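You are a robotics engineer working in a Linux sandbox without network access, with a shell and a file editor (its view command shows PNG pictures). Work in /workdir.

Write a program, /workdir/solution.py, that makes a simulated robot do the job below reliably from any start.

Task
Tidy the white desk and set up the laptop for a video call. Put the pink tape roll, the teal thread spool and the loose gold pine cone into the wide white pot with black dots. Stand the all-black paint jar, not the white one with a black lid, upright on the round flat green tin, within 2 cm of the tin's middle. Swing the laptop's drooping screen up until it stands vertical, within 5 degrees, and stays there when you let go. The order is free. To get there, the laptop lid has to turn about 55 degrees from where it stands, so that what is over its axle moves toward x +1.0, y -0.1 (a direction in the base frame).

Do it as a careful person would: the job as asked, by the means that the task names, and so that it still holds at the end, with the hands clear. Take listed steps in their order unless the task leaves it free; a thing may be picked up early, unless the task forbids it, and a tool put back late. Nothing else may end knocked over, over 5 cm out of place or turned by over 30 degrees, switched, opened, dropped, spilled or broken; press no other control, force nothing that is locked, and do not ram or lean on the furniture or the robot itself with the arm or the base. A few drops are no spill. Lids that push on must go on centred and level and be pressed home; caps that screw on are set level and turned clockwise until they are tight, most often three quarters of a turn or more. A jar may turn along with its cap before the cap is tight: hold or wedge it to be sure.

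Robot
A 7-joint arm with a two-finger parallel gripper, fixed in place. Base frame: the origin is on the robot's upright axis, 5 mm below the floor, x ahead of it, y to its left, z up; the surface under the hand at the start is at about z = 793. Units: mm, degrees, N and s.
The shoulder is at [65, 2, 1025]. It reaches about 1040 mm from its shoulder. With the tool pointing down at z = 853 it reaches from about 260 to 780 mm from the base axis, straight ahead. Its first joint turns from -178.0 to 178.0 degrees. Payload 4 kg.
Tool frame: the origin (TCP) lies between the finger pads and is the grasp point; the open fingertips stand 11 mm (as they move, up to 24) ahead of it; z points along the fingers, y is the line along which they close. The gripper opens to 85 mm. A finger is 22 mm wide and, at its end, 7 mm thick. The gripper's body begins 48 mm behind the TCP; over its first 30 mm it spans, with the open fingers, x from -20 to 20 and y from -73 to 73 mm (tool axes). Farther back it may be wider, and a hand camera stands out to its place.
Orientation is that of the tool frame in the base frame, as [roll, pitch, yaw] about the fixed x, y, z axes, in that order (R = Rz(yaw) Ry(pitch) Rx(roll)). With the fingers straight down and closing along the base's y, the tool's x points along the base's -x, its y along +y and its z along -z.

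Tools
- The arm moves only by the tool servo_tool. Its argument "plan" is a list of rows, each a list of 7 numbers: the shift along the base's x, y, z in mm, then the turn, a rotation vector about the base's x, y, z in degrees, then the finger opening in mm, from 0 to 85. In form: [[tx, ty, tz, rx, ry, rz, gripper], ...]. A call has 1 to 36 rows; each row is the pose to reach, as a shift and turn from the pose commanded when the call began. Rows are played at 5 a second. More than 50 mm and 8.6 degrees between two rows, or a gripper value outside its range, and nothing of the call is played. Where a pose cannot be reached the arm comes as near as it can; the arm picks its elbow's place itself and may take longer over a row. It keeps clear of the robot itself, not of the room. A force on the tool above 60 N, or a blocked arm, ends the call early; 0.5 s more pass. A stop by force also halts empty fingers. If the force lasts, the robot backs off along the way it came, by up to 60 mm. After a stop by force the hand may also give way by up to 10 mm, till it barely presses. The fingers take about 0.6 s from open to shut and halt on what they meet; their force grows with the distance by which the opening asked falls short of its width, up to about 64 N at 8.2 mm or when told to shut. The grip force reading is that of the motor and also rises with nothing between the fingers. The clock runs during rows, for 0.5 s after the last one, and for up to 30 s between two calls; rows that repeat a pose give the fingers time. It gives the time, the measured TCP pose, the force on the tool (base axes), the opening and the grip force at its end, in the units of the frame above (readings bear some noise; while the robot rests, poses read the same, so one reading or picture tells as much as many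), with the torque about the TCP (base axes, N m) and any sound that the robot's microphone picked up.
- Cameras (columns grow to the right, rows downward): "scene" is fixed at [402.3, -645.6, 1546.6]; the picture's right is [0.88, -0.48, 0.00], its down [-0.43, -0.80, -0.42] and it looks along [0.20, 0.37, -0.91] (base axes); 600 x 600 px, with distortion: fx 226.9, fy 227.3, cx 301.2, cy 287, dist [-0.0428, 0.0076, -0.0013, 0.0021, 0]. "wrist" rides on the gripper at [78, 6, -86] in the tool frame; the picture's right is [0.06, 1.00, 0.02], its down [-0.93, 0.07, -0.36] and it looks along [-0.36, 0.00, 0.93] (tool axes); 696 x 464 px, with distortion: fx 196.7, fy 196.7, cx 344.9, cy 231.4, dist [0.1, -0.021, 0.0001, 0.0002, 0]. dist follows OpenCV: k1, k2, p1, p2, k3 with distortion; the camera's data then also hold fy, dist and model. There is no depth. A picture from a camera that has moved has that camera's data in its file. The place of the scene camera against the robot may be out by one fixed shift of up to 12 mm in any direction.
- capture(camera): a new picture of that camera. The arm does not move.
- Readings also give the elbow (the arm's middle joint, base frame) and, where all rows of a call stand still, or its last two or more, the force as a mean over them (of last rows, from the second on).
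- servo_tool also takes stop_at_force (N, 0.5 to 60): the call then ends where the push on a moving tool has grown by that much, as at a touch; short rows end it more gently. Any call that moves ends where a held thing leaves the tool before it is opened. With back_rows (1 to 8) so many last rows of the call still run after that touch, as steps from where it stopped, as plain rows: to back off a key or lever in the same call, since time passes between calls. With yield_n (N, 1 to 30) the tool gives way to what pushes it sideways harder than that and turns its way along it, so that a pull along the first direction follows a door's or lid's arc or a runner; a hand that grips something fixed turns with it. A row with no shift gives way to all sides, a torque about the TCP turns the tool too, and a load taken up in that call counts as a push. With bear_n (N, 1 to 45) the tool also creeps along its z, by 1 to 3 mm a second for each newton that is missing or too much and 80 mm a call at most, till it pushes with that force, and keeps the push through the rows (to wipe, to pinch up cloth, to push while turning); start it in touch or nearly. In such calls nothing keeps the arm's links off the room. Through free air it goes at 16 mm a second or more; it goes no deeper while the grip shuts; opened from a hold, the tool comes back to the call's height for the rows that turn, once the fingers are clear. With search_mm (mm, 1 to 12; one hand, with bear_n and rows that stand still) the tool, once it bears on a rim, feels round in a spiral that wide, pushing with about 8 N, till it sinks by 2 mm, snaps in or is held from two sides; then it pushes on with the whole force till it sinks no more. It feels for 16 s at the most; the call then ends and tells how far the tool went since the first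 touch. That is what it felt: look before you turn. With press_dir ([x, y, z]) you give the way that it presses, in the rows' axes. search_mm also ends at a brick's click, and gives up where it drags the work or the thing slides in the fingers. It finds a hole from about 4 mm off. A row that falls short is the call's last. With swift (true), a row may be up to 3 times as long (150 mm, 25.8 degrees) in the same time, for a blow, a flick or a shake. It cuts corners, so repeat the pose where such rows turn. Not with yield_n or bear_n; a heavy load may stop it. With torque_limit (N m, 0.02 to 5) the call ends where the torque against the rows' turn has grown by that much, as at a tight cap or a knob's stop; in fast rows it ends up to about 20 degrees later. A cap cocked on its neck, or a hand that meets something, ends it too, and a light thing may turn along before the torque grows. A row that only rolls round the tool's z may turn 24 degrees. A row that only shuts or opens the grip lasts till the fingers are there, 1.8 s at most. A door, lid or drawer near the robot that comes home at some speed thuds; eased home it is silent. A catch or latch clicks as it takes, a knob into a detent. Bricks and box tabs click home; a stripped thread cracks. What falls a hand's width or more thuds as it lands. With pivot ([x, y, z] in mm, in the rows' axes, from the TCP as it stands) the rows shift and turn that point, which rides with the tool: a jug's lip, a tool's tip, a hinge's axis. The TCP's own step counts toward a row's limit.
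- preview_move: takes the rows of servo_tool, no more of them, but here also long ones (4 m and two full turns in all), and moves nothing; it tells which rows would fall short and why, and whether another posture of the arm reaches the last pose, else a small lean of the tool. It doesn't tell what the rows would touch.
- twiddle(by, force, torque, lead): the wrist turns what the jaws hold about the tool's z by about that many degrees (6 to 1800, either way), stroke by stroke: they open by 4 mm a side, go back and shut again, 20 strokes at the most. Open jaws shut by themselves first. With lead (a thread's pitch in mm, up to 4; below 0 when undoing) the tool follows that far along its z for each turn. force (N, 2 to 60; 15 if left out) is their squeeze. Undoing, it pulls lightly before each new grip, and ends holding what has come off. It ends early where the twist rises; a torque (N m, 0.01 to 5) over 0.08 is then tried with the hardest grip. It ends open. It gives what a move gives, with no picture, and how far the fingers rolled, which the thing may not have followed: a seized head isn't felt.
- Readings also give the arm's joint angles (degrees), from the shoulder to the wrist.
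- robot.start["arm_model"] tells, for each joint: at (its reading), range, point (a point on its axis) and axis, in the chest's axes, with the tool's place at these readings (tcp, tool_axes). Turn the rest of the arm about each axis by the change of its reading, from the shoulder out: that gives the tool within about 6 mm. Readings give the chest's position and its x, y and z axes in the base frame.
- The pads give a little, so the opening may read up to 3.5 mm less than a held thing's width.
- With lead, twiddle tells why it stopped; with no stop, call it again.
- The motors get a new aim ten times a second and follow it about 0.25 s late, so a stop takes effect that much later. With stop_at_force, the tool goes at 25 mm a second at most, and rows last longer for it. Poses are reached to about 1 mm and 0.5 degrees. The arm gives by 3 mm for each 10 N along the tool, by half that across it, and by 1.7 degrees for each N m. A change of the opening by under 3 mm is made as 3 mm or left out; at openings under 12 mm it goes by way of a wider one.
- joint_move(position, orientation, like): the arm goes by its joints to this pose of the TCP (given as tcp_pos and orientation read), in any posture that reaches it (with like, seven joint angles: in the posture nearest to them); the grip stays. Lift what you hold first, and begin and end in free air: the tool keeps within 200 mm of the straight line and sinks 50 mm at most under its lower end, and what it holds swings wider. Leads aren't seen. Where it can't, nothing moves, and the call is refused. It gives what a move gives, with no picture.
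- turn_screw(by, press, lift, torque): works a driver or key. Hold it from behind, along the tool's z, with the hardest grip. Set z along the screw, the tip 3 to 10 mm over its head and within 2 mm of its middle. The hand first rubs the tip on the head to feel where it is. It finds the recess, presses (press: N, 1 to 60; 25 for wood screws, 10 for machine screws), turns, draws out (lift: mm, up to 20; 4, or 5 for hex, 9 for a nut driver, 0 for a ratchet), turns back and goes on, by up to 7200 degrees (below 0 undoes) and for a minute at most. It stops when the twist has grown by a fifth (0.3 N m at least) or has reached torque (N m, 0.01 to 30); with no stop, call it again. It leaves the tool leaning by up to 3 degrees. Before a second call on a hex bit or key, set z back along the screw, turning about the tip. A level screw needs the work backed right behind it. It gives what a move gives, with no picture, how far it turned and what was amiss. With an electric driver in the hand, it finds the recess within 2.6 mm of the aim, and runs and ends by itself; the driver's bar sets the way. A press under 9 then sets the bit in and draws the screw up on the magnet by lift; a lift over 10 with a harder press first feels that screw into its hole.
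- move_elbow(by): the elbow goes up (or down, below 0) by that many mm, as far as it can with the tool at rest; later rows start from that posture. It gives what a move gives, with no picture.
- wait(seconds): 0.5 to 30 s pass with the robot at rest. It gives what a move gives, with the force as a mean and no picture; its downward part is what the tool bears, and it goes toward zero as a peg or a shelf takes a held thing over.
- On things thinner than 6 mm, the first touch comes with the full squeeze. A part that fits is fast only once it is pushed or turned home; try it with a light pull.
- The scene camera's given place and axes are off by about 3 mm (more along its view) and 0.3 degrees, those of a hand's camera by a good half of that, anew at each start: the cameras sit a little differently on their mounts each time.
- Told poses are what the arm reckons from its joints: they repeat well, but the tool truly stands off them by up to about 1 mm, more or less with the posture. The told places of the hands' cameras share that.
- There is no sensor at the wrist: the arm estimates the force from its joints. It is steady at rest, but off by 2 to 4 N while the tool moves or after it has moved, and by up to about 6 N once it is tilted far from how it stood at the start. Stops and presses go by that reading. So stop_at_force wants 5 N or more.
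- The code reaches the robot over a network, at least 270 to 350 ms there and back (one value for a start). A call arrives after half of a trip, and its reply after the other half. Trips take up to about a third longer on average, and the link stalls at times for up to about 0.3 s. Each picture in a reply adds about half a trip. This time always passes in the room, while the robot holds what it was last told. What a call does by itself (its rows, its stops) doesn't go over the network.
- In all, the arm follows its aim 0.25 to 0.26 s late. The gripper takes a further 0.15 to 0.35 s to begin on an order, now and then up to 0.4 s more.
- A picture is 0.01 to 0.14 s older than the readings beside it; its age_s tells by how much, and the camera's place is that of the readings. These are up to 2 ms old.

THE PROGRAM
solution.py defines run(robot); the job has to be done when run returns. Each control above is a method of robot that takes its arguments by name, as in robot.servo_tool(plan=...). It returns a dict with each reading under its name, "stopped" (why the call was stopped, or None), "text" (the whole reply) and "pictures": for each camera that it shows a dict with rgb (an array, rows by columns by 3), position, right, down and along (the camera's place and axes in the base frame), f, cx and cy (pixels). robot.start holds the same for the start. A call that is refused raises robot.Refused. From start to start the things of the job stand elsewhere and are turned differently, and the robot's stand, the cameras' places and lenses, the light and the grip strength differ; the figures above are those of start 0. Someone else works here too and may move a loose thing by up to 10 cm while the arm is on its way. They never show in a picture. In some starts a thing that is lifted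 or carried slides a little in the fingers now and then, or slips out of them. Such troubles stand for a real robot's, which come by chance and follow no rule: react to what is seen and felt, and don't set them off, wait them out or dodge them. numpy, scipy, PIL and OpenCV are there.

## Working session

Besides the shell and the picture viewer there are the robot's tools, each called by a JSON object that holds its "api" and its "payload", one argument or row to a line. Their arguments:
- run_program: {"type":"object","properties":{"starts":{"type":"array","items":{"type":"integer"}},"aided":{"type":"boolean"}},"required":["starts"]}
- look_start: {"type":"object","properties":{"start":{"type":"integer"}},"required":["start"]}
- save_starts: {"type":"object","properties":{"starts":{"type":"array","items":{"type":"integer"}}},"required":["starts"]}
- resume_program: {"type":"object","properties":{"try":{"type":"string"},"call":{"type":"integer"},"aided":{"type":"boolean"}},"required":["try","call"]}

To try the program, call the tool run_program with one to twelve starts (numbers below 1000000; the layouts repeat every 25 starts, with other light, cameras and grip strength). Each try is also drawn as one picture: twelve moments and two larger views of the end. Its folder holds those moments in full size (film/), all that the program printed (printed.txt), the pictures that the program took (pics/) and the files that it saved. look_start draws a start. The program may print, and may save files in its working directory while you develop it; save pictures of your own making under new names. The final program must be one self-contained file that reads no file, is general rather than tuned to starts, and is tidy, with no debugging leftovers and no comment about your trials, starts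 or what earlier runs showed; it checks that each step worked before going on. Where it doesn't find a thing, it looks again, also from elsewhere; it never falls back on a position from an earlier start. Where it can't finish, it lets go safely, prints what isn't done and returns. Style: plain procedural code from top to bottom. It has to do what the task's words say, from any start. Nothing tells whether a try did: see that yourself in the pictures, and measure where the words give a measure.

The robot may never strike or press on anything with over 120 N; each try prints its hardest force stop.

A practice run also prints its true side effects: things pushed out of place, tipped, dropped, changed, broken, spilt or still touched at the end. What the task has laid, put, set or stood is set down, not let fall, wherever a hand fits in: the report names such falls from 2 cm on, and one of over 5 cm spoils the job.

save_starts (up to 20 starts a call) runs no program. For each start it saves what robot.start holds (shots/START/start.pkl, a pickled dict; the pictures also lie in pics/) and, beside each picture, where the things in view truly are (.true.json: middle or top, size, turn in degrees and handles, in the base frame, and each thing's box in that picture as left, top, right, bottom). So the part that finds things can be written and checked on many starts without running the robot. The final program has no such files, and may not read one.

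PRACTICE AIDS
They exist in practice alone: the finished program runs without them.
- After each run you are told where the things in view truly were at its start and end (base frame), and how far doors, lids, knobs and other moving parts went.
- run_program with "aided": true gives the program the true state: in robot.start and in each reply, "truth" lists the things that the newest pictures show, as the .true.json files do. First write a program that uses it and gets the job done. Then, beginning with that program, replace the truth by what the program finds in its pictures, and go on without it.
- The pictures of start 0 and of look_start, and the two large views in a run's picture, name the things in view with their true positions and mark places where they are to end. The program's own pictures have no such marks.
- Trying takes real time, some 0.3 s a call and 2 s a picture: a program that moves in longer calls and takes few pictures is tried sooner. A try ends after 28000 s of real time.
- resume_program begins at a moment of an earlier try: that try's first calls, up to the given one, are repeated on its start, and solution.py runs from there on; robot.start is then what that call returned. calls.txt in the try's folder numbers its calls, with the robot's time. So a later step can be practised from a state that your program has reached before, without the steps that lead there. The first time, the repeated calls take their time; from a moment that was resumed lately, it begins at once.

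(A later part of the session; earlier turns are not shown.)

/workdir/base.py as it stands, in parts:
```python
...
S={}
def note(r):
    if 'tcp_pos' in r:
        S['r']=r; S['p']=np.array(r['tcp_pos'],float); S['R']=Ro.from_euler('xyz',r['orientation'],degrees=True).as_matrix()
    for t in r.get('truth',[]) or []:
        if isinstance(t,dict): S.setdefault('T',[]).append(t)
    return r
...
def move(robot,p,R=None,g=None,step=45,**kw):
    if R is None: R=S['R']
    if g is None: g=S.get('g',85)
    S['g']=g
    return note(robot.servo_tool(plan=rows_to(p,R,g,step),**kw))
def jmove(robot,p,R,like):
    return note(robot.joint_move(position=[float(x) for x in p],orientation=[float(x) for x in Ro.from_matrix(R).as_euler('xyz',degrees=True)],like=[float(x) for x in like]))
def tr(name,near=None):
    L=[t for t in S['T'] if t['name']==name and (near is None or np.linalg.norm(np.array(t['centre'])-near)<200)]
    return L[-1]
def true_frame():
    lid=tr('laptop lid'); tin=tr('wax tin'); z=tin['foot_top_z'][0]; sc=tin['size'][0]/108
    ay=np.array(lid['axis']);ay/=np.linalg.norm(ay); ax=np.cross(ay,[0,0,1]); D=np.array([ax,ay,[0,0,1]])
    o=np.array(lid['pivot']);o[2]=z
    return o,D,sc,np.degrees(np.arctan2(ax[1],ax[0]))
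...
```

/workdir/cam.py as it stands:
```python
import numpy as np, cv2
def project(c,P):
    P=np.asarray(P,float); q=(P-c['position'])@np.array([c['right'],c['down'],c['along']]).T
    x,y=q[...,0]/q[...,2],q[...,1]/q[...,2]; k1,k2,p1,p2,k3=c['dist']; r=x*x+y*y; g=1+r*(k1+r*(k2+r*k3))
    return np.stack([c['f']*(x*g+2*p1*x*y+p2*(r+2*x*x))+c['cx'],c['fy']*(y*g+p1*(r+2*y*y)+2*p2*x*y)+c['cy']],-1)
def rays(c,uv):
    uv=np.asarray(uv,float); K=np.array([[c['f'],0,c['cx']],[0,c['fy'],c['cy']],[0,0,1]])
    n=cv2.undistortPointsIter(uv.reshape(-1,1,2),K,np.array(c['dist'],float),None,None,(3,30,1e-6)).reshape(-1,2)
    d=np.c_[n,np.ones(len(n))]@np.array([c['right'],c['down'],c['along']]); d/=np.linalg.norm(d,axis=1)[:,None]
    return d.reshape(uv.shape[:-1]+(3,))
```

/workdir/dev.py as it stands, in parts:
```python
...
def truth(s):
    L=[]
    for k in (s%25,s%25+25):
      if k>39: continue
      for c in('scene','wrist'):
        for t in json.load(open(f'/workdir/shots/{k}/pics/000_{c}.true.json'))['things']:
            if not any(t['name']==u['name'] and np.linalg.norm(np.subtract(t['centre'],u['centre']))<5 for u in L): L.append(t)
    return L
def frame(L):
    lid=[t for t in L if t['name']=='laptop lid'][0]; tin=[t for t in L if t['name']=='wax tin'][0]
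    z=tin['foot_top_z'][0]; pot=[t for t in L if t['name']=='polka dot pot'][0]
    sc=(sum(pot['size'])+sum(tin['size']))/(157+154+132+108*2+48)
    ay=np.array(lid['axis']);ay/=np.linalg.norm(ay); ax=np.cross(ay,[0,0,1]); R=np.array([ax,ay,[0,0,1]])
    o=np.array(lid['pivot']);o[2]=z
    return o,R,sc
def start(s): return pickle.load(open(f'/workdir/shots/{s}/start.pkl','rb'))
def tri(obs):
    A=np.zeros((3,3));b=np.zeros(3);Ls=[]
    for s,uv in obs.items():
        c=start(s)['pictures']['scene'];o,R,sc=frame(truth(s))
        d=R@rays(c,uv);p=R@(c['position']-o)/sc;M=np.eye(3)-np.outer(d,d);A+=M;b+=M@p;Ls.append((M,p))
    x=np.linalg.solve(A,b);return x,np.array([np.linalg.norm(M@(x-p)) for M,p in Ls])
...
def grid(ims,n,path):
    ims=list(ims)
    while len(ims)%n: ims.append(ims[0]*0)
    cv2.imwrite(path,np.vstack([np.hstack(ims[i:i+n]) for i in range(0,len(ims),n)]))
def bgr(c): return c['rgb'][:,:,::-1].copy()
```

{"api": "run_program", "payload": {
  "starts": [25,100,1,2,3,4,6,7,9,10],
  "aided": true
}}

```text
start 25: the program ran to its end; ended at 36 s after 16 calls; force stops 0; side effects: laptop lid is still touched; picture: runs/009_start25/film.png
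truly, at the start (base frame, mm): paper tape roll middle [416.0, 48.0, 801.0], turned 151.0 degrees; polka dot pot middle [432.0, -683.0, 858.0], turned 84.0 degrees; thread spool middle [372.0, 181.0, 822.0], turned 11.0 degrees; pine cone middle [494.0, 121.0, 826.0], turned 2.0 degrees; chalk paint pot middle [444.0, 203.0, 832.0], turned 153.0 degrees; wax tin middle [546.0, 240.0, 817.0], turned -107.0 degrees; laptop lid middle [636.0, -223.0, 974.0], turned to 35.0 degrees (shut 0.0, open 125.0); chalk paint pot middle [656.0, 146.0, 832.0], turned -91.0 degrees
truly, at the end (base frame, mm): paper tape roll middle [416.0, 48.0, 801.0], turned 151.0 degrees; polka dot pot middle [432.0, -683.0, 858.0], turned 84.0 degrees; thread spool middle [372.0, 181.0, 822.0], turned 11.0 degrees; pine cone middle [494.0, 121.0, 826.0], turned 2.0 degrees; chalk paint pot middle [444.0, 203.0, 832.0], turned 153.0 degrees; wax tin middle [546.0, 240.0, 817.0], turned -107.0 degrees; laptop lid middle [624.0, -222.0, 954.0], turned to 25.9 degrees (shut 0.0, open 125.0); laptop middle [610.0, -221.0, 879.0], turned -95.0 degrees; laptop power key middle [485.0, -395.0, 889.0], slid to -0.0 (shut 0.0, open 3.0); note slip middle [400.0, -228.0, 793.0], its own corners [[355.0, -165.0, 793.0], [362.0, -296.0, 793.0], [446.0, -291.0, 793.0], [439.0, -160.0, 793.0]], 100% lying open; note slip middle [403.0, -81.0, 793.0], its own corners [[362.0, -15.0, 793.0], [360.0, -146.0, 793.0], [444.0, -147.0, 793.0], [446.0, -16.0, 793.0]], 100% lying open; note slip middle [398.0, -375.0, 793.0], its own corners [[348.0, -315.0, 793.0], [364.0, -445.0, 793.0], [447.0, -435.0, 793.0], [431.0, -305.0, 793.0]], 100% lying open; bead jar middle [515.0, -506.0, 844.0], turned -146.0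 degrees; bead jar middle [801.0, 38.0, 865.0], turned -74.0 degrees; acrylic paint bottle middle [827.0, -207.0, 1337.0], turned -107.0 degrees; acrylic paint bottle middle [828.0, -251.0, 1337.0], turned -97.0 degrees
truly, parts that move: laptop lid turns from 0 (shut) to 125 (open) degrees: 35 at the start, 25.9 to 35 on the way, 25.9 at the end; laptop power key slides from 0 (shut) to 3 (open) mm: -0 at the start, -0 to -0 on the way, -0 at the end
press [-1.3  2.2 13.1] z -0.9 pull [11.9 -1.6 17.5] 0 push [-4.6  1.1 33. ] 0
sc 1.00  34.8:1.93 32.5:3.01 29.0:2.89 25.9:3.13 [11.  -0.4 13. ] 0.0

start 100: the program ran to its end; ended at 42 s after 16 calls; force stops 0; side effects: laptop lid is still touched; picture: runs/009_start100/film.png
truly, at the start (base frame, mm): paper tape roll middle [416.0, 48.0, 801.0], turned 151.0 degrees; polka dot pot middle [432.0, -683.0, 858.0], turned 84.0 degrees; thread spool middle [372.0, 181.0, 822.0], turned 11.0 degrees; pine cone middle [494.0, 121.0, 826.0], turned 2.0 degrees; chalk paint pot middle [444.0, 203.0, 832.0], turned 153.0 degrees; wax tin middle [546.0, 240.0, 817.0], turned -107.0 degrees; laptop lid middle [636.0, -223.0, 974.0], turned to 35.0 degrees (shut 0.0, open 125.0); note slip middle [403.0, -81.0, 793.0], its own corners [[362.0, -15.0, 793.0], [360.0, -146.0, 793.0], [444.0, -147.0, 793.0], [446.0, -16.0, 793.0]], 100% lying open; laptop middle [610.0, -221.0, 879.0], turned -95.0 degrees; note slip middle [400.0, -228.0, 793.0], its own corners [[355.0, -165.0, 793.0], [362.0, -296.0, 793.0], [446.0, -291.0, 793.0], [439.0, -160.0, 793.0]], 100% lying open; laptop riser middle [608.0, -221.0, 831.0], turned -95.0 degrees; laptop power key middle [485.0, -395.0, 889.0],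 slid to -0.0 (shut 0.0, open 3.0)
truly, at the end (base frame, mm): paper tape roll middle [416.0, 48.0, 801.0], turned 151.0 degrees; polka dot pot middle [432.0, -683.0, 858.0], turned 84.0 degrees; thread spool middle [372.0, 181.0, 822.0], turned 11.0 degrees; pine cone middle [494.0, 121.0, 826.0], turned 2.0 degrees; chalk paint pot middle [444.0, 203.0, 832.0], turned 153.0 degrees; wax tin middle [546.0, 240.0, 817.0], turned -107.0 degrees; laptop lid middle [618.0, -222.0, 954.0], turned to 25.8 degrees (shut 0.0, open 125.0); laptop middle [604.0, -220.0, 879.0], turned -95.0 degrees; laptop power key middle [480.0, -394.0, 889.0], slid to -0.0 (shut 0.0, open 3.0); note slip middle [400.0, -228.0, 793.0], its own corners [[355.0, -165.0, 793.0], [362.0, -296.0, 793.0], [446.0, -291.0, 793.0], [439.0, -160.0, 793.0]], 100% lying open; note slip middle [403.0, -81.0, 793.0], its own corners [[362.0, -15.0, 793.0], [360.0, -146.0, 793.0], [444.0, -147.0, 793.0], [446.0, -16.0, 793.0]], 100% lying open; note slip middle [398.0, -375.0, 793.0], its own corners [[348.0, -315.0, 793.0], [364.0, -445.0, 793.0], [447.0, -435.0, 793.0], [431.0, -305.0, 793.0]], 100% lying open; bead jar middle [515.0, -506.0, 844.0], turned -146.0 degrees; bead jar middle [801.0, 38.0, 865.0], turned -74.0 degrees; chalk paint pot middle [656.0, 146.0, 832.0], turned -91.0 degrees; acrylic paint bottle middle [827.0, -207.0, 1337.0], turned -107.0 degrees
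truly, parts that move: laptop lid turns from 0 (shut) to 125 (open) degrees: 35 at the start, 25.8 to 35 on the way, 25.8 at the end; laptop power key slides from 0 (shut) to 3 (open) mm: -0 at the start, -0 to -0 on the way, -0 at the end
press [-1.8  1.  12.4] z -0.8 pull [12.3 -0.1 17.2] -3 push [-7.9  1.2 32.1] -3
sc 1.00  34.9:1.77 33.1:3.16 29.2:3.16 25.8:3.06 [-0.2  0.2 18. ] -3.0

start 1: the program ran to its end; ended at 41 s after 16 calls; force stops 0; side effects: laptop lid is still touched; picture: runs/009_start1/film.png
truly, at the start (base frame, mm): paper tape roll middle [437.0, 144.0, 731.0], turned 108.0 degrees; polka dot pot middle [413.0, -590.0, 783.0], turned -161.0 degrees; thread spool middle [385.0, 134.0, 750.0], turned 83.0 degrees; pine cone middle [495.0, 59.0, 754.0], turned -92.0 degrees; chalk paint pot middle [405.0, 249.0, 759.0], turned -93.0 degrees; wax tin middle [563.0, 239.0, 745.0], turned -91.0 degrees; laptop lid middle [615.0, -198.0, 887.0], turned to 35.0 degrees (shut 0.0, open 125.0); laptop power key middle [469.0, -345.0, 810.0], slid to -0.0 (shut 0.0, open 3.0); paper tape roll middle [209.0, -424.0, 778.0], turned -94.0 degrees; note slip middle [390.0, -322.0, 724.0], its own corners [[348.0, -266.0, 724.0], [356.0, -384.0, 724.0], [432.0, -379.0, 724.0], [424.0, -261.0, 724.0]], 100% lying open; bead jar middle [477.0, -454.0, 770.0], turned -104.0 degrees; computer mouse middle [355.0, -446.0, 739.0], turned -95.0 degrees; paint brush middle [555.0, -535.0, 859.0], turned -96.0 degrees; paint brush middle [548.0, -551.0, 863.0], turned -75.0 degrees; paint brush middle [561.0, -519.0, 844.0], turned -93.0 degrees; note slip middle [400.0, -189.0, 724.0], its own corners [[362.0, -130.0, 724.0], [362.0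, -249.0, 724.0], [438.0, -249.0, 724.0], [439.0, -130.0, 724.0]], 100% lying open
truly, at the end (base frame, mm): paper tape roll middle [437.0, 144.0, 731.0], turned 108.0 degrees; polka dot pot middle [413.0, -590.0, 783.0], turned -161.0 degrees; thread spool middle [385.0, 134.0, 750.0], turned 83.0 degrees; pine cone middle [495.0, 59.0, 754.0], turned -92.0 degrees; chalk paint pot middle [405.0, 249.0, 759.0], turned -93.0 degrees; wax tin middle [563.0, 239.0, 745.0], turned -91.0 degrees; laptop lid middle [610.0, -198.0, 869.0], turned to 25.8 degrees (shut 0.0, open 125.0); laptop middle [597.0, -196.0, 800.0], turned -98.0 degrees; laptop riser middle [589.0, -194.0, 758.0], turned -98.0 degrees; note slip middle [400.0, -189.0, 724.0], its own corners [[362.0, -130.0, 724.0], [362.0, -249.0, 724.0], [438.0, -249.0, 724.0], [439.0, -130.0, 724.0]], 100% lying open; note slip middle [410.0, -56.0, 724.0], its own corners [[377.0, 6.0, 724.0], [368.0, -113.0, 724.0], [444.0, -119.0, 724.0], [453.0, 0.0, 724.0]], 100% lying open; note slip middle [390.0, -322.0, 724.0], its own corners [[348.0, -266.0, 724.0], [356.0, -384.0, 724.0], [432.0, -379.0, 724.0], [424.0, -261.0, 724.0]], 100% lying open; bead jar middle [477.0, -454.0, 770.0], turned -104.0 degrees; paint brush middle [561.0, -519.0, 844.0], turned -93.0 degrees; bead jar middle [766.0, 41.0, 788.0], turned -153.0 degrees; paint brush middle [578.0, -525.0, 847.0], turned -26.0 degrees
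truly, parts that move: laptop lid turns from 0 (shut) to 125 (open) degrees: 35 at the start, 25.8 to 35 on the way, 25.8 at the end; laptop power key slides from 0 (shut) to 3 (open) mm: -0 at the start, -0 to -0 on the way, -0 at the end
press [-7.3  1.6  9. ] z -0.6 pull [-0.4  0.8 16.6] 0 push [-11.4   1.1  28.9] 5
sc 0.91  32.4:0.17 30.9:0.74 28.7:1.00 25.8:0.78 [1.6 0.6 3.8] 0.0

start 2: the program ran to its end; ended at 41 s after 16 calls; force stops 0; side effects: laptop lid is still touched; picture: runs/009_start2/film.png
truly, at the start (base frame, mm): paper tape roll middle [450.0, 56.0, 778.0], turned -149.0 degrees; polka dot pot middle [378.0, -671.0, 835.0], turned -86.0 degrees; thread spool middle [392.0, 154.0, 799.0], turned 18.0 degrees; pine cone middle [454.0, 129.0, 803.0], turned 57.0 degrees; chalk paint pot middle [396.0, 266.0, 809.0], turned -115.0 degrees; wax tin middle [560.0, 227.0, 794.0], turned -104.0 degrees; laptop lid middle [629.0, -224.0, 948.0], turned to 35.0 degrees (shut 0.0, open 125.0); laptop power key middle [477.0, -389.0, 864.0], slid to -0.0 (shut 0.0, open 3.0); paper tape roll middle [201.0, -483.0, 829.0], turned -92.0 degrees; note slip middle [398.0, -223.0, 771.0], its own corners [[355.0, -160.0, 770.0], [359.0, -289.0, 770.0], [441.0, -286.0, 771.0], [437.0, -158.0, 771.0]], 100% lying open; note slip middle [392.0, -367.0, 771.0], its own corners [[345.0, -307.0, 770.0], [358.0, -435.0, 771.0], [440.0, -427.0, 770.0], [427.0, -299.0, 771.0]], 100% lying open; note slip middle [404.0, -80.0, 771.0], its own corners [[366.0, -14.0, 770.0], [360.0, -142.0, 770.0], [443.0, -146.0, 771.0], [448.0, -17.0, 770.0]], 100% lying open; laptop middle [603.0, -222.0, 854.0], turned -96.0 degrees; computer mouse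 middle [373.0, -501.0, 787.0], turned -71.0 degrees; clear tub middle [31.0, -489.0, 849.0], turned -67.0 degrees
truly, at the end (base frame, mm): paper tape roll middle [450.0, 56.0, 778.0], turned -149.0 degrees; polka dot pot middle [378.0, -671.0, 835.0], turned -86.0 degrees; thread spool middle [392.0, 154.0, 799.0], turned 18.0 degrees; pine cone middle [454.0, 129.0, 803.0], turned 57.0 degrees; chalk paint pot middle [396.0, 266.0, 809.0], turned -115.0 degrees; wax tin middle [560.0, 227.0, 794.0], turned -104.0 degrees; laptop lid middle [617.0, -223.0, 928.0], turned to 25.8 degrees (shut 0.0, open 125.0); laptop middle [603.0, -221.0, 854.0], turned -96.0 degrees; laptop riser middle [602.0, -221.0, 808.0], turned -96.0 degrees; note slip middle [398.0, -223.0, 771.0], its own corners [[355.0, -160.0, 770.0], [359.0, -289.0, 770.0], [441.0, -286.0, 771.0], [437.0, -158.0, 771.0]], 100% lying open; note slip middle [404.0, -80.0, 771.0], its own corners [[366.0, -14.0, 770.0], [360.0, -142.0, 770.0], [443.0, -146.0, 771.0], [448.0, -17.0, 770.0]], 100% lying open; note slip middle [392.0, -367.0, 771.0], its own corners [[345.0, -307.0, 770.0], [358.0, -435.0, 771.0], [440.0, -427.0, 770.0], [427.0, -299.0, 771.0]], 100% lying open; bead jar middle [505.0, -509.0, 818.0], turned -70.0 degrees; bead jar middle [779.0, 23.0, 837.0], turned -110.0 degrees; paint brush middle [629.0, -604.0, 900.0], turned -73.0 degrees; acrylic paint bottle middle [816.0, -213.0, 1303.0], turned -109.0 degrees
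truly, parts that move: laptop lid turns from 0 (shut) to 125 (open) degrees: 35 at the start, 25.8 to 35 on the way, 25.8 at the end; laptop power key slides from 0 (shut) to 3 (open) mm: -0 at the start, -0 to -0 on the way, -0 at the end
press [ 1.8 -3.1 19.7] z -1.2 pull [15.  -4.8 19.9] 0 push [-2.7 -5.6 45.5] 0
sc 0.98  34.8:1.79 31.3:1.81 28.6:1.80 25.8:1.84 [8.  0.9 6.9] 0.0

start 3: the program ran to its end; ended at 36 s after 16 calls; force stops 0; side effects: laptop lid is still touched; picture: runs/009_start3/film.png
truly, at the start (base frame, mm): paper tape roll middle [242.0, 314.0, 793.0], turned -56.0 degrees; polka dot pot middle [819.0, -88.0, 850.0], turned -59.0 degrees; thread spool middle [163.0, 337.0, 814.0], turned 161.0 degrees; pine cone middle [274.0, 414.0, 818.0], turned 12.0 degrees; chalk paint pot middle [106.0, 415.0, 824.0], turned -69.0 degrees; wax tin middle [157.0, 516.0, 809.0], turned -25.0 degrees; laptop lid middle [592.0, 320.0, 963.0], turned to 35.0 degrees (shut 0.0, open 125.0); laptop power key middle [618.0, 96.0, 880.0], slid to -0.0 (shut 0.0, open 3.0); laptop middle [573.0, 302.0, 869.0], turned -47.0 degrees; laptop riser middle [570.0, 300.0, 823.0], turned -47.0 degrees; note slip middle [438.0, 143.0, 786.0], its own corners [[362.0, 152.0, 785.0], [462.0, 70.0, 785.0], [514.0, 134.0, 786.0], [414.0, 216.0, 786.0]], 100% lying open; note slip middle [332.0, 242.0, 786.0], its own corners [[257.0, 256.0, 785.0], [351.0, 167.0, 785.0], [408.0, 228.0, 786.0], [313.0, 316.0, 785.0]], 100% lying open; acrylic paint bottle middle [705.0, 469.0, 1326.0], turned -60.0 degrees; note slip middle [544.0, 44.0, 786.0], its own corners [[467.0, 47.0, 785.0], [573.0, -27.0, 786.0], [621.0, 41.0, 785.0], [515.0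, 115.0, 785.0]], 100% lying open; acrylic paint bottle middle [737.0, 441.0, 1326.0], turned -49.0 degrees; acrylic paint bottle middle [671.0, 505.0, 1326.0], turned -35.0 degrees
truly, at the end (base frame, mm): paper tape roll middle [242.0, 314.0, 793.0], turned -56.0 degrees; polka dot pot middle [819.0, -88.0, 850.0], turned -59.0 degrees; thread spool middle [163.0, 337.0, 814.0], turned 161.0 degrees; pine cone middle [274.0, 414.0, 818.0], turned 12.0 degrees; chalk paint pot middle [106.0, 415.0, 824.0], turned -69.0 degrees; wax tin middle [157.0, 516.0, 809.0], turned -25.0 degrees; laptop lid middle [584.0, 312.0, 944.0], turned to 26.1 degrees (shut 0.0, open 125.0); laptop middle [574.0, 302.0, 869.0], turned -47.0 degrees; laptop riser middle [570.0, 300.0, 823.0], turned -47.0 degrees; note slip middle [438.0, 143.0, 786.0], its own corners [[362.0, 152.0, 785.0], [462.0, 70.0, 785.0], [514.0, 134.0, 786.0], [414.0, 216.0, 786.0]], 100% lying open; note slip middle [332.0, 242.0, 786.0], its own corners [[257.0, 256.0, 785.0], [351.0, 167.0, 785.0], [408.0, 228.0, 786.0], [313.0, 316.0, 785.0]], 100% lying open; note slip middle [544.0, 44.0, 786.0], its own corners [[467.0, 47.0, 785.0], [573.0, -27.0, 786.0], [621.0, 41.0, 785.0], [515.0, 115.0, 785.0]], 100% lying open; bead jar middle [721.0, 43.0, 836.0], turned -21.0 degrees; bead jar middle [504.0, 618.0, 857.0], turned -93.0 degrees; computer mouse middle [668.0, -40.0, 804.0], turned -38.0 degrees; acrylic paint bottle middle [705.0, 469.0, 1326.0], turned -60.0 degrees
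truly, parts that move: laptop lid turns from 0 (shut) to 125 (open) degrees: 35 at the start, 26.1 to 35 on the way, 26.1 at the end; laptop power key slides from 0 (shut) to 3 (open) mm: -0 at the start, -0 to -0 on the way, -0 at the end
press [-0.3  1.7  9.9] z -1.8 pull [ 9.1  0.5 13.8] -3 push [-7.   0.2 26.1] 1
sc 0.99  33.9:0.55 30.9:0.53 29.1:0.75 26.1:0.53 [-1.8 -2.1  4. ] 0.0

start 4: the program ran to its end; ended at 36 s after 16 calls; force stops 0; side effects: laptop lid is still touched; picture: runs/009_start4/film.png
truly, at the start (base frame, mm): paper tape roll middle [435.0, 172.0, 810.0], turned 179.0 degrees; polka dot pot middle [535.0, -656.0, 869.0], turned -95.0 degrees; thread spool middle [509.0, 210.0, 832.0], turned -107.0 degrees; pine cone middle [508.0, 125.0, 836.0], turned -110.0 degrees; chalk paint pot middle [443.0, 311.0, 842.0], turned 139.0 degrees; wax tin middle [616.0, 279.0, 827.0], turned -83.0 degrees; laptop lid middle [705.0, -185.0, 982.0], turned to 35.0 degrees (shut 0.0, open 125.0); note slip middle [469.0, -42.0, 803.0], its own corners [[428.0, 25.0, 803.0], [425.0, -107.0, 803.0], [510.0, -108.0, 803.0], [512.0, 24.0, 803.0]], 100% lying open
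truly, at the end (base frame, mm): paper tape roll middle [435.0, 172.0, 810.0], turned 179.0 degrees; polka dot pot middle [535.0, -656.0, 869.0], turned -95.0 degrees; thread spool middle [509.0, 210.0, 832.0], turned -107.0 degrees; pine cone middle [508.0, 125.0, 836.0], turned -110.0 degrees; chalk paint pot middle [443.0, 311.0, 842.0], turned 139.0 degrees; wax tin middle [616.0, 279.0, 827.0], turned -83.0 degrees; laptop lid middle [693.0, -184.0, 962.0], turned to 25.6 degrees (shut 0.0, open 125.0); laptop middle [678.0, -183.0, 886.0], turned -95.0 degrees; laptop riser middle [677.0, -183.0, 839.0], turned -95.0 degrees; laptop power key middle [553.0, -358.0, 896.0], slid to -0.0 (shut 0.0, open 3.0); note slip middle [467.0, -190.0, 803.0], its own corners [[421.0, -126.0, 803.0], [428.0, -258.0, 803.0], [513.0, -254.0, 803.0], [505.0, -122.0, 803.0]], 100% lying open; note slip middle [469.0, -42.0, 803.0], its own corners [[428.0, 25.0, 803.0], [425.0, -107.0, 803.0], [510.0, -108.0, 803.0], [512.0, 24.0, 803.0]], 100% lying open; note slip middle [464.0, -338.0, 803.0], its own corners [[414.0, -278.0, 803.0], [430.0, -409.0, 803.0], [515.0, -399.0, 803.0], [498.0, -267.0, 803.0]], 100% lying open; bead jar middle [571.0, -485.0, 855.0], turned -76.0 degrees; paint brush middle [704.0, -526.0, 937.0], turned -105.0 degrees; bead jar middle [848.0, 85.0, 876.0], turned -112.0 degrees
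truly, parts that move: laptop lid turns from 0 (shut) to 125 (open) degrees: 35 at the start, 25.6 to 35 on the way, 25.6 at the end; laptop power key slides from 0 (shut) to 3 (open) mm: -0 at the start, -0 to -0 on the way, -0 at the end
press [0.1 0.5 9. ] z -0.9 pull [10.2  0.4 13.2] 0 push [-8.   2.3 27.1] 0
sc 1.01  33.7:0.08 30.8:0.43 28.5:0.56 25.6:0.37 [-1.2 -0.3  2.7] 0.0

start 6: the program ran to its end; ended at 39 s after 16 calls; force stops 0; side effects: laptop lid is still touched; picture: runs/009_start6/film.png
truly, at the start (base frame, mm): paper tape roll middle [400.0, 7.0, 789.0], turned -127.0 degrees; polka dot pot middle [404.0, -703.0, 847.0], turned -171.0 degrees; thread spool middle [550.0, 107.0, 810.0], turned 3.0 degrees; pine cone middle [475.0, 50.0, 815.0], turned -154.0 degrees; chalk paint pot middle [407.0, 192.0, 820.0], turned 67.0 degrees; wax tin middle [552.0, 198.0, 805.0], turned -5.0 degrees; laptop lid middle [631.0, -256.0, 963.0], turned to 35.0 degrees (shut 0.0, open 125.0)
truly, at the end (base frame, mm): paper tape roll middle [400.0, 7.0, 789.0], turned -127.0 degrees; polka dot pot middle [404.0, -703.0, 847.0], turned -171.0 degrees; thread spool middle [550.0, 107.0, 810.0], turned 3.0 degrees; pine cone middle [475.0, 50.0, 815.0], turned -154.0 degrees; chalk paint pot middle [407.0, 192.0, 820.0], turned 67.0 degrees; wax tin middle [552.0, 198.0, 805.0], turned -5.0 degrees; laptop lid middle [617.0, -253.0, 945.0], turned to 26.5 degrees (shut 0.0, open 125.0); laptop middle [602.0, -250.0, 868.0], turned -101.0 degrees; laptop riser middle [602.0, -250.0, 820.0], turned -101.0 degrees; note slip middle [396.0, -237.0, 782.0], its own corners [[357.0, -170.0, 781.0], [351.0, -300.0, 781.0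], [435.0, -304.0, 782.0], [441.0, -174.0, 782.0]], 100% lying open; note slip middle [413.0, -92.0, 782.0], its own corners [[379.0, -22.0, 781.0], [364.0, -152.0, 781.0], [447.0, -161.0, 782.0], [462.0, -32.0, 781.0]], 100% lying open; note slip middle [379.0, -382.0, 782.0], its own corners [[336.0, -318.0, 781.0], [339.0, -448.0, 782.0], [422.0, -446.0, 781.0], [419.0, -316.0, 782.0]], 100% lying open; bead jar middle [468.0, -536.0, 833.0], turned -146.0 degrees; bead jar middle [814.0, 1.0, 853.0], turned -79.0 degrees; acrylic paint bottle middle [820.0, -258.0, 1325.0], turned -113.0 degrees; acrylic paint bottle middle [817.0, -301.0, 1325.0], turned -103.0 degrees
truly, parts that move: laptop lid turns from 0 (shut) to 125 (open) degrees: 35 at the start, 26.5 to 35 on the way, 26.5 at the end; laptop power key slides from 0 (shut) to 3 (open) mm: -0 at the start, -0 to -0 on the way, -0 at the end
press [-2.1  0.   9. ] z -1.8 pull [ 7.8 -0.9 12.1] 0 push [-10.    2.7  27.9] 1
sc 0.99  34.8:1.26 33.9:2.64 29.5:2.79 26.5:2.72 [-2.2  1.6 17.1] -5.0

start 7: the program ran to its end; ended at 37 s after 16 calls; force stops 0; side effects: laptop lid is still touched; picture: runs/009_start7/film.png
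truly, at the start (base frame, mm): paper tape roll middle [574.0, 71.0, 774.0], turned -3.0 degrees; polka dot pot middle [397.0, -652.0, 830.0], turned -18.0 degrees; thread spool middle [394.0, 132.0, 795.0], turned 151.0 degrees; pine cone middle [453.0, 103.0, 799.0], turned -159.0 degrees; chalk paint pot middle [412.0, 245.0, 804.0], turned 35.0 degrees; wax tin middle [574.0, 241.0, 789.0], turned -107.0 degrees; laptop lid middle [639.0, -207.0, 945.0], turned to 35.0 degrees (shut 0.0, open 125.0); note slip middle [415.0, -58.0, 766.0], its own corners [[378.0, 8.0, 766.0], [370.0, -120.0, 766.0], [452.0, -125.0, 766.0], [460.0, 3.0, 766.0]], 100% lying open; laptop middle [614.0, -204.0, 851.0], turned -97.0 degrees; note slip middle [407.0, -202.0, 766.0], its own corners [[365.0, -138.0, 766.0], [366.0, -267.0, 766.0], [449.0, -266.0, 766.0], [447.0, -137.0, 766.0]], 100% lying open; laptop riser middle [610.0, -203.0, 804.0], turned -97.0 degrees
truly, at the end (base frame, mm): paper tape roll middle [574.0, 71.0, 774.0], turned -3.0 degrees; polka dot pot middle [397.0, -652.0, 830.0], turned -18.0 degrees; thread spool middle [394.0, 132.0, 795.0], turned 151.0 degrees; pine cone middle [453.0, 103.0, 799.0], turned -159.0 degrees; chalk paint pot middle [412.0, 245.0, 804.0], turned 35.0 degrees; wax tin middle [574.0, 241.0, 789.0], turned -107.0 degrees; laptop lid middle [628.0, -206.0, 926.0], turned to 26.0 degrees (shut 0.0, open 125.0); laptop middle [614.0, -204.0, 851.0], turned -97.0 degrees; laptop riser middle [610.0, -203.0, 804.0], turned -97.0 degrees; note slip middle [407.0, -202.0, 766.0], its own corners [[365.0, -138.0, 766.0], [366.0, -267.0, 766.0], [449.0, -266.0, 766.0], [447.0, -137.0, 766.0]], 100% lying open; note slip middle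 [415.0, -58.0, 766.0], its own corners [[378.0, 8.0, 766.0], [370.0, -120.0, 766.0], [452.0, -125.0, 766.0], [460.0, 3.0, 766.0]], 100% lying open; note slip middle [398.0, -346.0, 766.0], its own corners [[352.0, -285.0, 766.0], [363.0, -413.0, 766.0], [445.0, -406.0, 766.0], [434.0, -278.0, 766.0]], 100% lying open; bead jar middle [510.0, -492.0, 815.0], turned -146.0 degrees; bead jar middle [812.0, 54.0, 834.0], turned -54.0 degrees; acrylic paint bottle middle [825.0, -199.0, 1301.0], turned -110.0 degrees; acrylic paint bottle middle [824.0, -241.0, 1301.0], turned -100.0 degrees
truly, parts that move: laptop lid turns from 0 (shut) to 125 (open) degrees: 35 at the start, 26 to 35 on the way, 26 at the end; laptop power key slides from 0 (shut) to 3 (open) mm: -0 at the start, -0 to -0 on the way, -0 at the end
press [ 0.9 -1.1  9.7] z -1.7 pull [13.  -2.  11.3] 0 push [-3.6  0.3 29. ] 0
sc 0.98  34.6:1.06 30.8:1.15 29.3:1.03 26.0:0.97 [ 2.9 -0.4  4.3] 0.0

start 9: the program ran to its end; ended at 37 s after 16 calls; force stops 0; side effects: laptop lid is still touched; picture: runs/009_start9/film.png
truly, at the start (base frame, mm): paper tape roll middle [394.0, 118.0, 811.0], turned 123.0 degrees; polka dot pot middle [537.0, -611.0, 869.0], turned 177.0 degrees; thread spool middle [419.0, 268.0, 832.0], turned 20.0 degrees; pine cone middle [518.0, 211.0, 837.0], turned -10.0 degrees; chalk paint pot middle [381.0, 349.0, 842.0], turned 55.0 degrees; wax tin middle [506.0, 350.0, 827.0], turned -82.0 degrees; laptop lid middle [699.0, -116.0, 985.0], turned to 35.0 degrees (shut 0.0, open 125.0); note slip middle [445.0, -4.0, 803.0], its own corners [[396.0, 57.0, 803.0], [411.0, -75.0, 803.0], [495.0, -65.0, 803.0], [480.0, 67.0, 803.0]],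 100% lying open; note slip middle [463.0, -152.0, 803.0], its own corners [[409.0, -94.0, 803.0], [433.0, -225.0, 803.0], [516.0, -209.0, 803.0], [492.0, -79.0, 803.0]], 100% lying open; laptop middle [673.0, -117.0, 888.0], turned -87.0 degrees; laptop power key middle [571.0, -308.0, 899.0], slid to -0.0 (shut 0.0, open 3.0)
truly, at the end (base frame, mm): paper tape roll middle [394.0, 118.0, 811.0], turned 123.0 degrees; polka dot pot middle [537.0, -611.0, 869.0], turned 177.0 degrees; thread spool middle [419.0, 268.0, 832.0], turned 20.0 degrees; pine cone middle [518.0, 211.0, 837.0], turned -10.0 degrees; chalk paint pot middle [381.0, 349.0, 842.0], turned 55.0 degrees; wax tin middle [506.0, 350.0, 827.0], turned -82.0 degrees; laptop lid middle [685.0, -118.0, 964.0], turned to 25.2 degrees (shut 0.0, open 125.0); laptop middle [671.0, -118.0, 888.0], turned -87.0 degrees; laptop riser middle [668.0, -118.0, 841.0], turned -87.0 degrees; note slip middle [463.0, -152.0, 803.0], its own corners [[409.0, -94.0, 803.0], [433.0, -225.0, 803.0], [516.0, -209.0, 803.0], [492.0, -79.0, 803.0]], 100% lying open; note slip middle [445.0, -4.0, 803.0], its own corners [[396.0, 57.0, 803.0], [411.0, -75.0, 803.0], [495.0, -65.0, 803.0], [480.0, 67.0, 803.0]], 100% lying open; note slip middle [480.0, -300.0, 803.0], its own corners [[422.0, -246.0, 803.0], [455.0, -374.0, 803.0], [537.0, -353.0, 803.0], [504.0, -225.0, 803.0]], 100% lying open; bead jar middle [599.0, -423.0, 853.0], turned -134.0 degrees; bead jar middle [823.0, 168.0, 873.0], turned -44.0 degrees; computer mouse middle [486.0, -442.0, 822.0], turned -56.0 degrees; acrylic paint bottle middle [888.0, -74.0, 1352.0], turned -100.0 degrees
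truly, parts that move: laptop lid turns from 0 (shut) to 125 (open) degrees: 35 at the start, 25.2 to 35 on the way, 25.2 at the end; laptop power key slides from 0 (shut) to 3 (open) mm: -0 at the start, -0 to -0 on the way, -0 at the end
press [-0.1  1.5 10.9] z 0.1 pull [ 9.4  1.1 16.1] -5 push [-5.7  2.6 33. ] -1
sc 1.01  32.6:0.60 30.3:0.58 28.3:0.56 25.2:0.41 [1.6 0.5 1.6] 0.0

start 10: the program ran to its end; ended at 40 s after 16 calls; force stops 0; side effects: none; picture: runs/009_start10/film.png
truly, at the start (base frame, mm): paper tape roll middle [437.0, 41.0, 700.0], turned -141.0 degrees; polka dot pot middle [398.0, -616.0, 751.0], turned -170.0 degrees; thread spool middle [531.0, 31.0, 719.0], turned 122.0 degrees; pine cone middle [464.0, 132.0, 723.0], turned -101.0 degrees; chalk paint pot middle [442.0, 225.0, 728.0], turned -36.0 degrees; wax tin middle [548.0, 180.0, 714.0], turned -103.0 degrees; laptop lid middle [626.0, -232.0, 852.0], turned to 35.0 degrees (shut 0.0, open 125.0); laptop power key middle [479.0, -370.0, 777.0], slid to -0.0 (shut 0.0, open 3.0); paper tape roll middle [223.0, -437.0, 746.0], turned -96.0 degrees; note slip middle [404.0, -345.0, 693.0], its own corners [[365.0, -288.0, 693.0], [368.0, -405.0, 694.0], [442.0, -403.0, 693.0], [439.0, -286.0, 693.0]], 100% lying open; note slip middle [418.0, -216.0, 693.0], its own corners [[383.0, -156.0, 693.0], [379.0, -272.0, 693.0], [453.0, -276.0, 693.0], [458.0, -159.0, 694.0]], 100% lying open; computer mouse middle [387.0, -475.0, 708.0], turned -76.0 degrees; bead jar middle [500.0, -481.0, 738.0], turned -82.0 degrees; laptop middle [604.0, -228.0, 768.0], turned -100.0 degrees; clear tub middle [80.0, -417.0, 765.0], turned -129.0 degrees; laptop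 riser middle [602.0, -227.0, 726.0], turned -100.0 degrees
truly, at the end (base frame, mm): paper tape roll middle [437.0, 41.0, 700.0], turned -141.0 degrees; polka dot pot middle [398.0, -616.0, 751.0], turned -170.0 degrees; thread spool middle [531.0, 31.0, 719.0], turned 122.0 degrees; pine cone middle [464.0, 132.0, 723.0], turned -101.0 degrees; chalk paint pot middle [442.0, 225.0, 728.0], turned -36.0 degrees; wax tin middle [548.0, 180.0, 714.0], turned -103.0 degrees; laptop lid middle [617.0, -230.0, 836.0], turned to 26.3 degrees (shut 0.0, open 125.0); laptop middle [604.0, -228.0, 768.0], turned -100.0 degrees; laptop riser middle [602.0, -227.0, 726.0], turned -100.0 degrees; note slip middle [418.0, -216.0, 693.0], its own corners [[383.0, -156.0, 693.0], [379.0, -272.0, 693.0], [453.0, -276.0, 693.0], [458.0, -159.0, 694.0]], 100% lying open; note slip middle [433.0, -87.0, 693.0], its own corners [[402.0, -25.0, 693.0], [389.0, -140.0, 693.0], [463.0, -149.0, 693.0], [476.0, -33.0, 693.0]], 100% lying open; note slip middle [404.0, -345.0, 693.0], its own corners [[365.0, -288.0, 693.0], [368.0, -405.0, 694.0], [442.0, -403.0, 693.0], [439.0, -286.0, 693.0]], 100% lying open; bead jar middle [500.0, -481.0, 738.0], turned -82.0 degrees; paint brush middle [607.0, -538.0, 814.0], turned 24.0 degrees; bead jar middle [787.0, -20.0, 757.0], turned -37.0 degrees; paint brush middle [592.0, -546.0, 811.0], turned -43.0 degrees
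truly, parts that move: laptop lid turns from 0 (shut) to 125 (open) degrees: 35 at the start, 26.3 to 35 on the way, 26.3 at the end; laptop power key slides from 0 (shut) to 3 (open) mm: -0 at the start, -0 to -0 on the way, -0 at the end
press [-3.5 -1.2 10.7] z -1.5 pull [ 7.6 -2.3 12.6] 0 push [-9.1 -0.1 28.1] 0
sc 0.89  32.4:0.09 31.1:0.40 29.4:0.28 26.3:0.39 [1.3 0.9 1.7] 0.0
```

```bash
cd /workdir; cat > t3.py <<'E'
from dev import *
ims=[]
for s in(2,16,18):
    c=start(s)['pictures']['wrist']; o,R,sc=frame(truth(s)); k=1.4
    y,x=np.meshgrid(np.arange(240,-240,-1/k),np.arange(40,-320,-1/k))
    uv=project(c,np.stack([x,y,0*x+95],-1)*sc@R+o).astype(np.float32)
    im=cv2.remap(bgr(c),uv[...,0],uv[...,1],cv2.INTER_CUBIC); im=np.clip(im*3.,0,255).astype(np.uint8)
    for g in range(0,-320,-20): cv2.line(im,(0,int((40-g)*k)),(25,int((40-g)*k)),(0,0,255),1); cv2.putText(im,str(g),(0,int((40-g)*k)),0,0.35,(0,0,255))
    for g in range(200,-240,-50): cv2.line(im,(int((240-g)*k),480),(int((240-g)*k),504),(0,0,255),1); cv2.putText(im,str(g),(int((240-g)*k),495),0,0.35,(0,0,255))
    ims.append(im)
grid(ims,3,'v/a.png')
E
python3 t3.py
```

```text
(no output)
```

View /workdir/v/a.png

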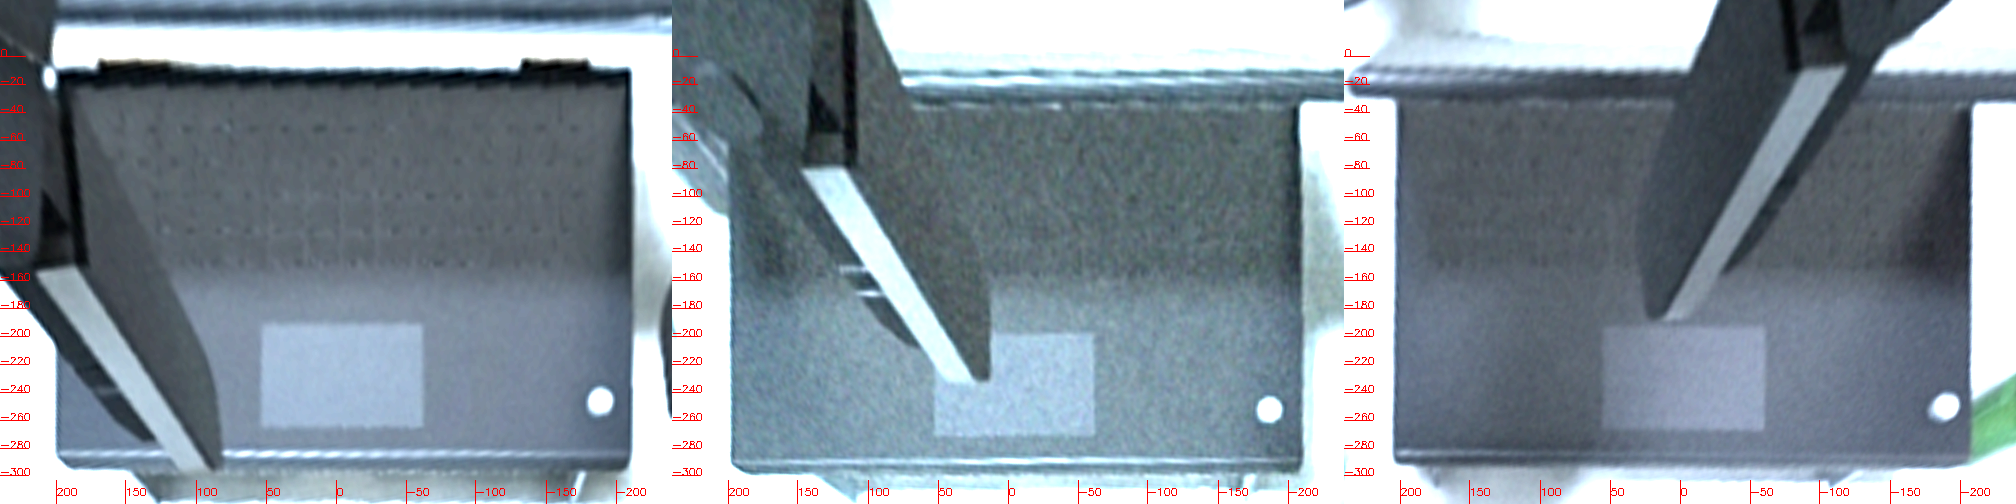

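```bash
cd /workdir; cat base.py > solution.py; cat >> solution.py <<'E'
def run(robot):
    r=note(robot.start)
    o,D,sc,yaw=true_frame(); piv0=piv=np.array(tr('laptop lid')['pivot'])
    def H(th):
        t=np.radians(th); z=np.array([np.cos(t),0,-np.sin(t)])@D; x=D[1]; return np.c_[x,np.cross(z,x),z]
    def at(rb,h,th): return piv+np.array([-rb,0,-3+h])@D-H(th)@[0,-7,24]
    def st(n):
        t=tr('laptop lid'); z=D@S['R'][:,2]; tip=D@(S['p']+S['R']@[0,-7,24]-t['pivot'])
        print(n,'th %.1f'%np.degrees(np.arctan2(-z[2],z[0])),'tip',tip,'lid',t['now'],'slid',D@(t['pivot']-piv0),'F',D@S['r']['ft_force'],'T %.2f'%(D@S['r']['torque'])[1],np.round(S['r']['joint angles']).astype(int),(S['r']['stopped'] or '')[:80],S['r']['t'])
    jmove(robot,np.array([460,-200,1180])@D,H(65),[-yaw+20,0,0,85,0,65,110])
    print(D@H(60)[:,1])
    move(robot,at(300*sc,60,75),H(75),0); st('pre')
    rb=170*sc
    move(robot,at(rb,8,48),H(48),0,step=20); st('in')
    note(robot.capture(camera='scene'))
    P=30
    def stroke(deg,P,n=4):
        note(robot.servo_tool(plan=[[0,0,0,*map(float,D[1]*deg*k/n),0] for k in range(1,n+1)],pivot=[float(x) for x in S['R']@[0,-7,24]],bear_n=P,press_dir=[0,0,-1]))
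    move(robot,at(rb,0,48),H(48),0,step=4)
    stroke(0,P); st('bear')
    for k in range(6):
        stroke(8,P); st(k)
    note(robot.capture(camera='scene'))
    piv=np.array(tr('laptop lid')['pivot'])
    move(robot,at(rb,12,80),H(80),0,step=20); move(robot,at(rb-50,12,45),H(45),0,step=20);st('back')
    a=np.radians(tr('laptop lid')['now']); rb=max(20,105/np.tan(a)-13+12); print(rb)
    move(robot,at(rb,8,45),H(45),0,step=20); move(robot,at(rb,0,45),H(45),0,step=4)
    stroke(0,40); st('bear')
    for k in range(8):
        stroke(5,40); st(k)
        if tr('laptop lid')['now']>87: break
    note(robot.capture(camera='scene'))
    move(robot,at(rb+40,20,45),H(45),0,step=20);st('out')
E
```

```text
(no output)
```

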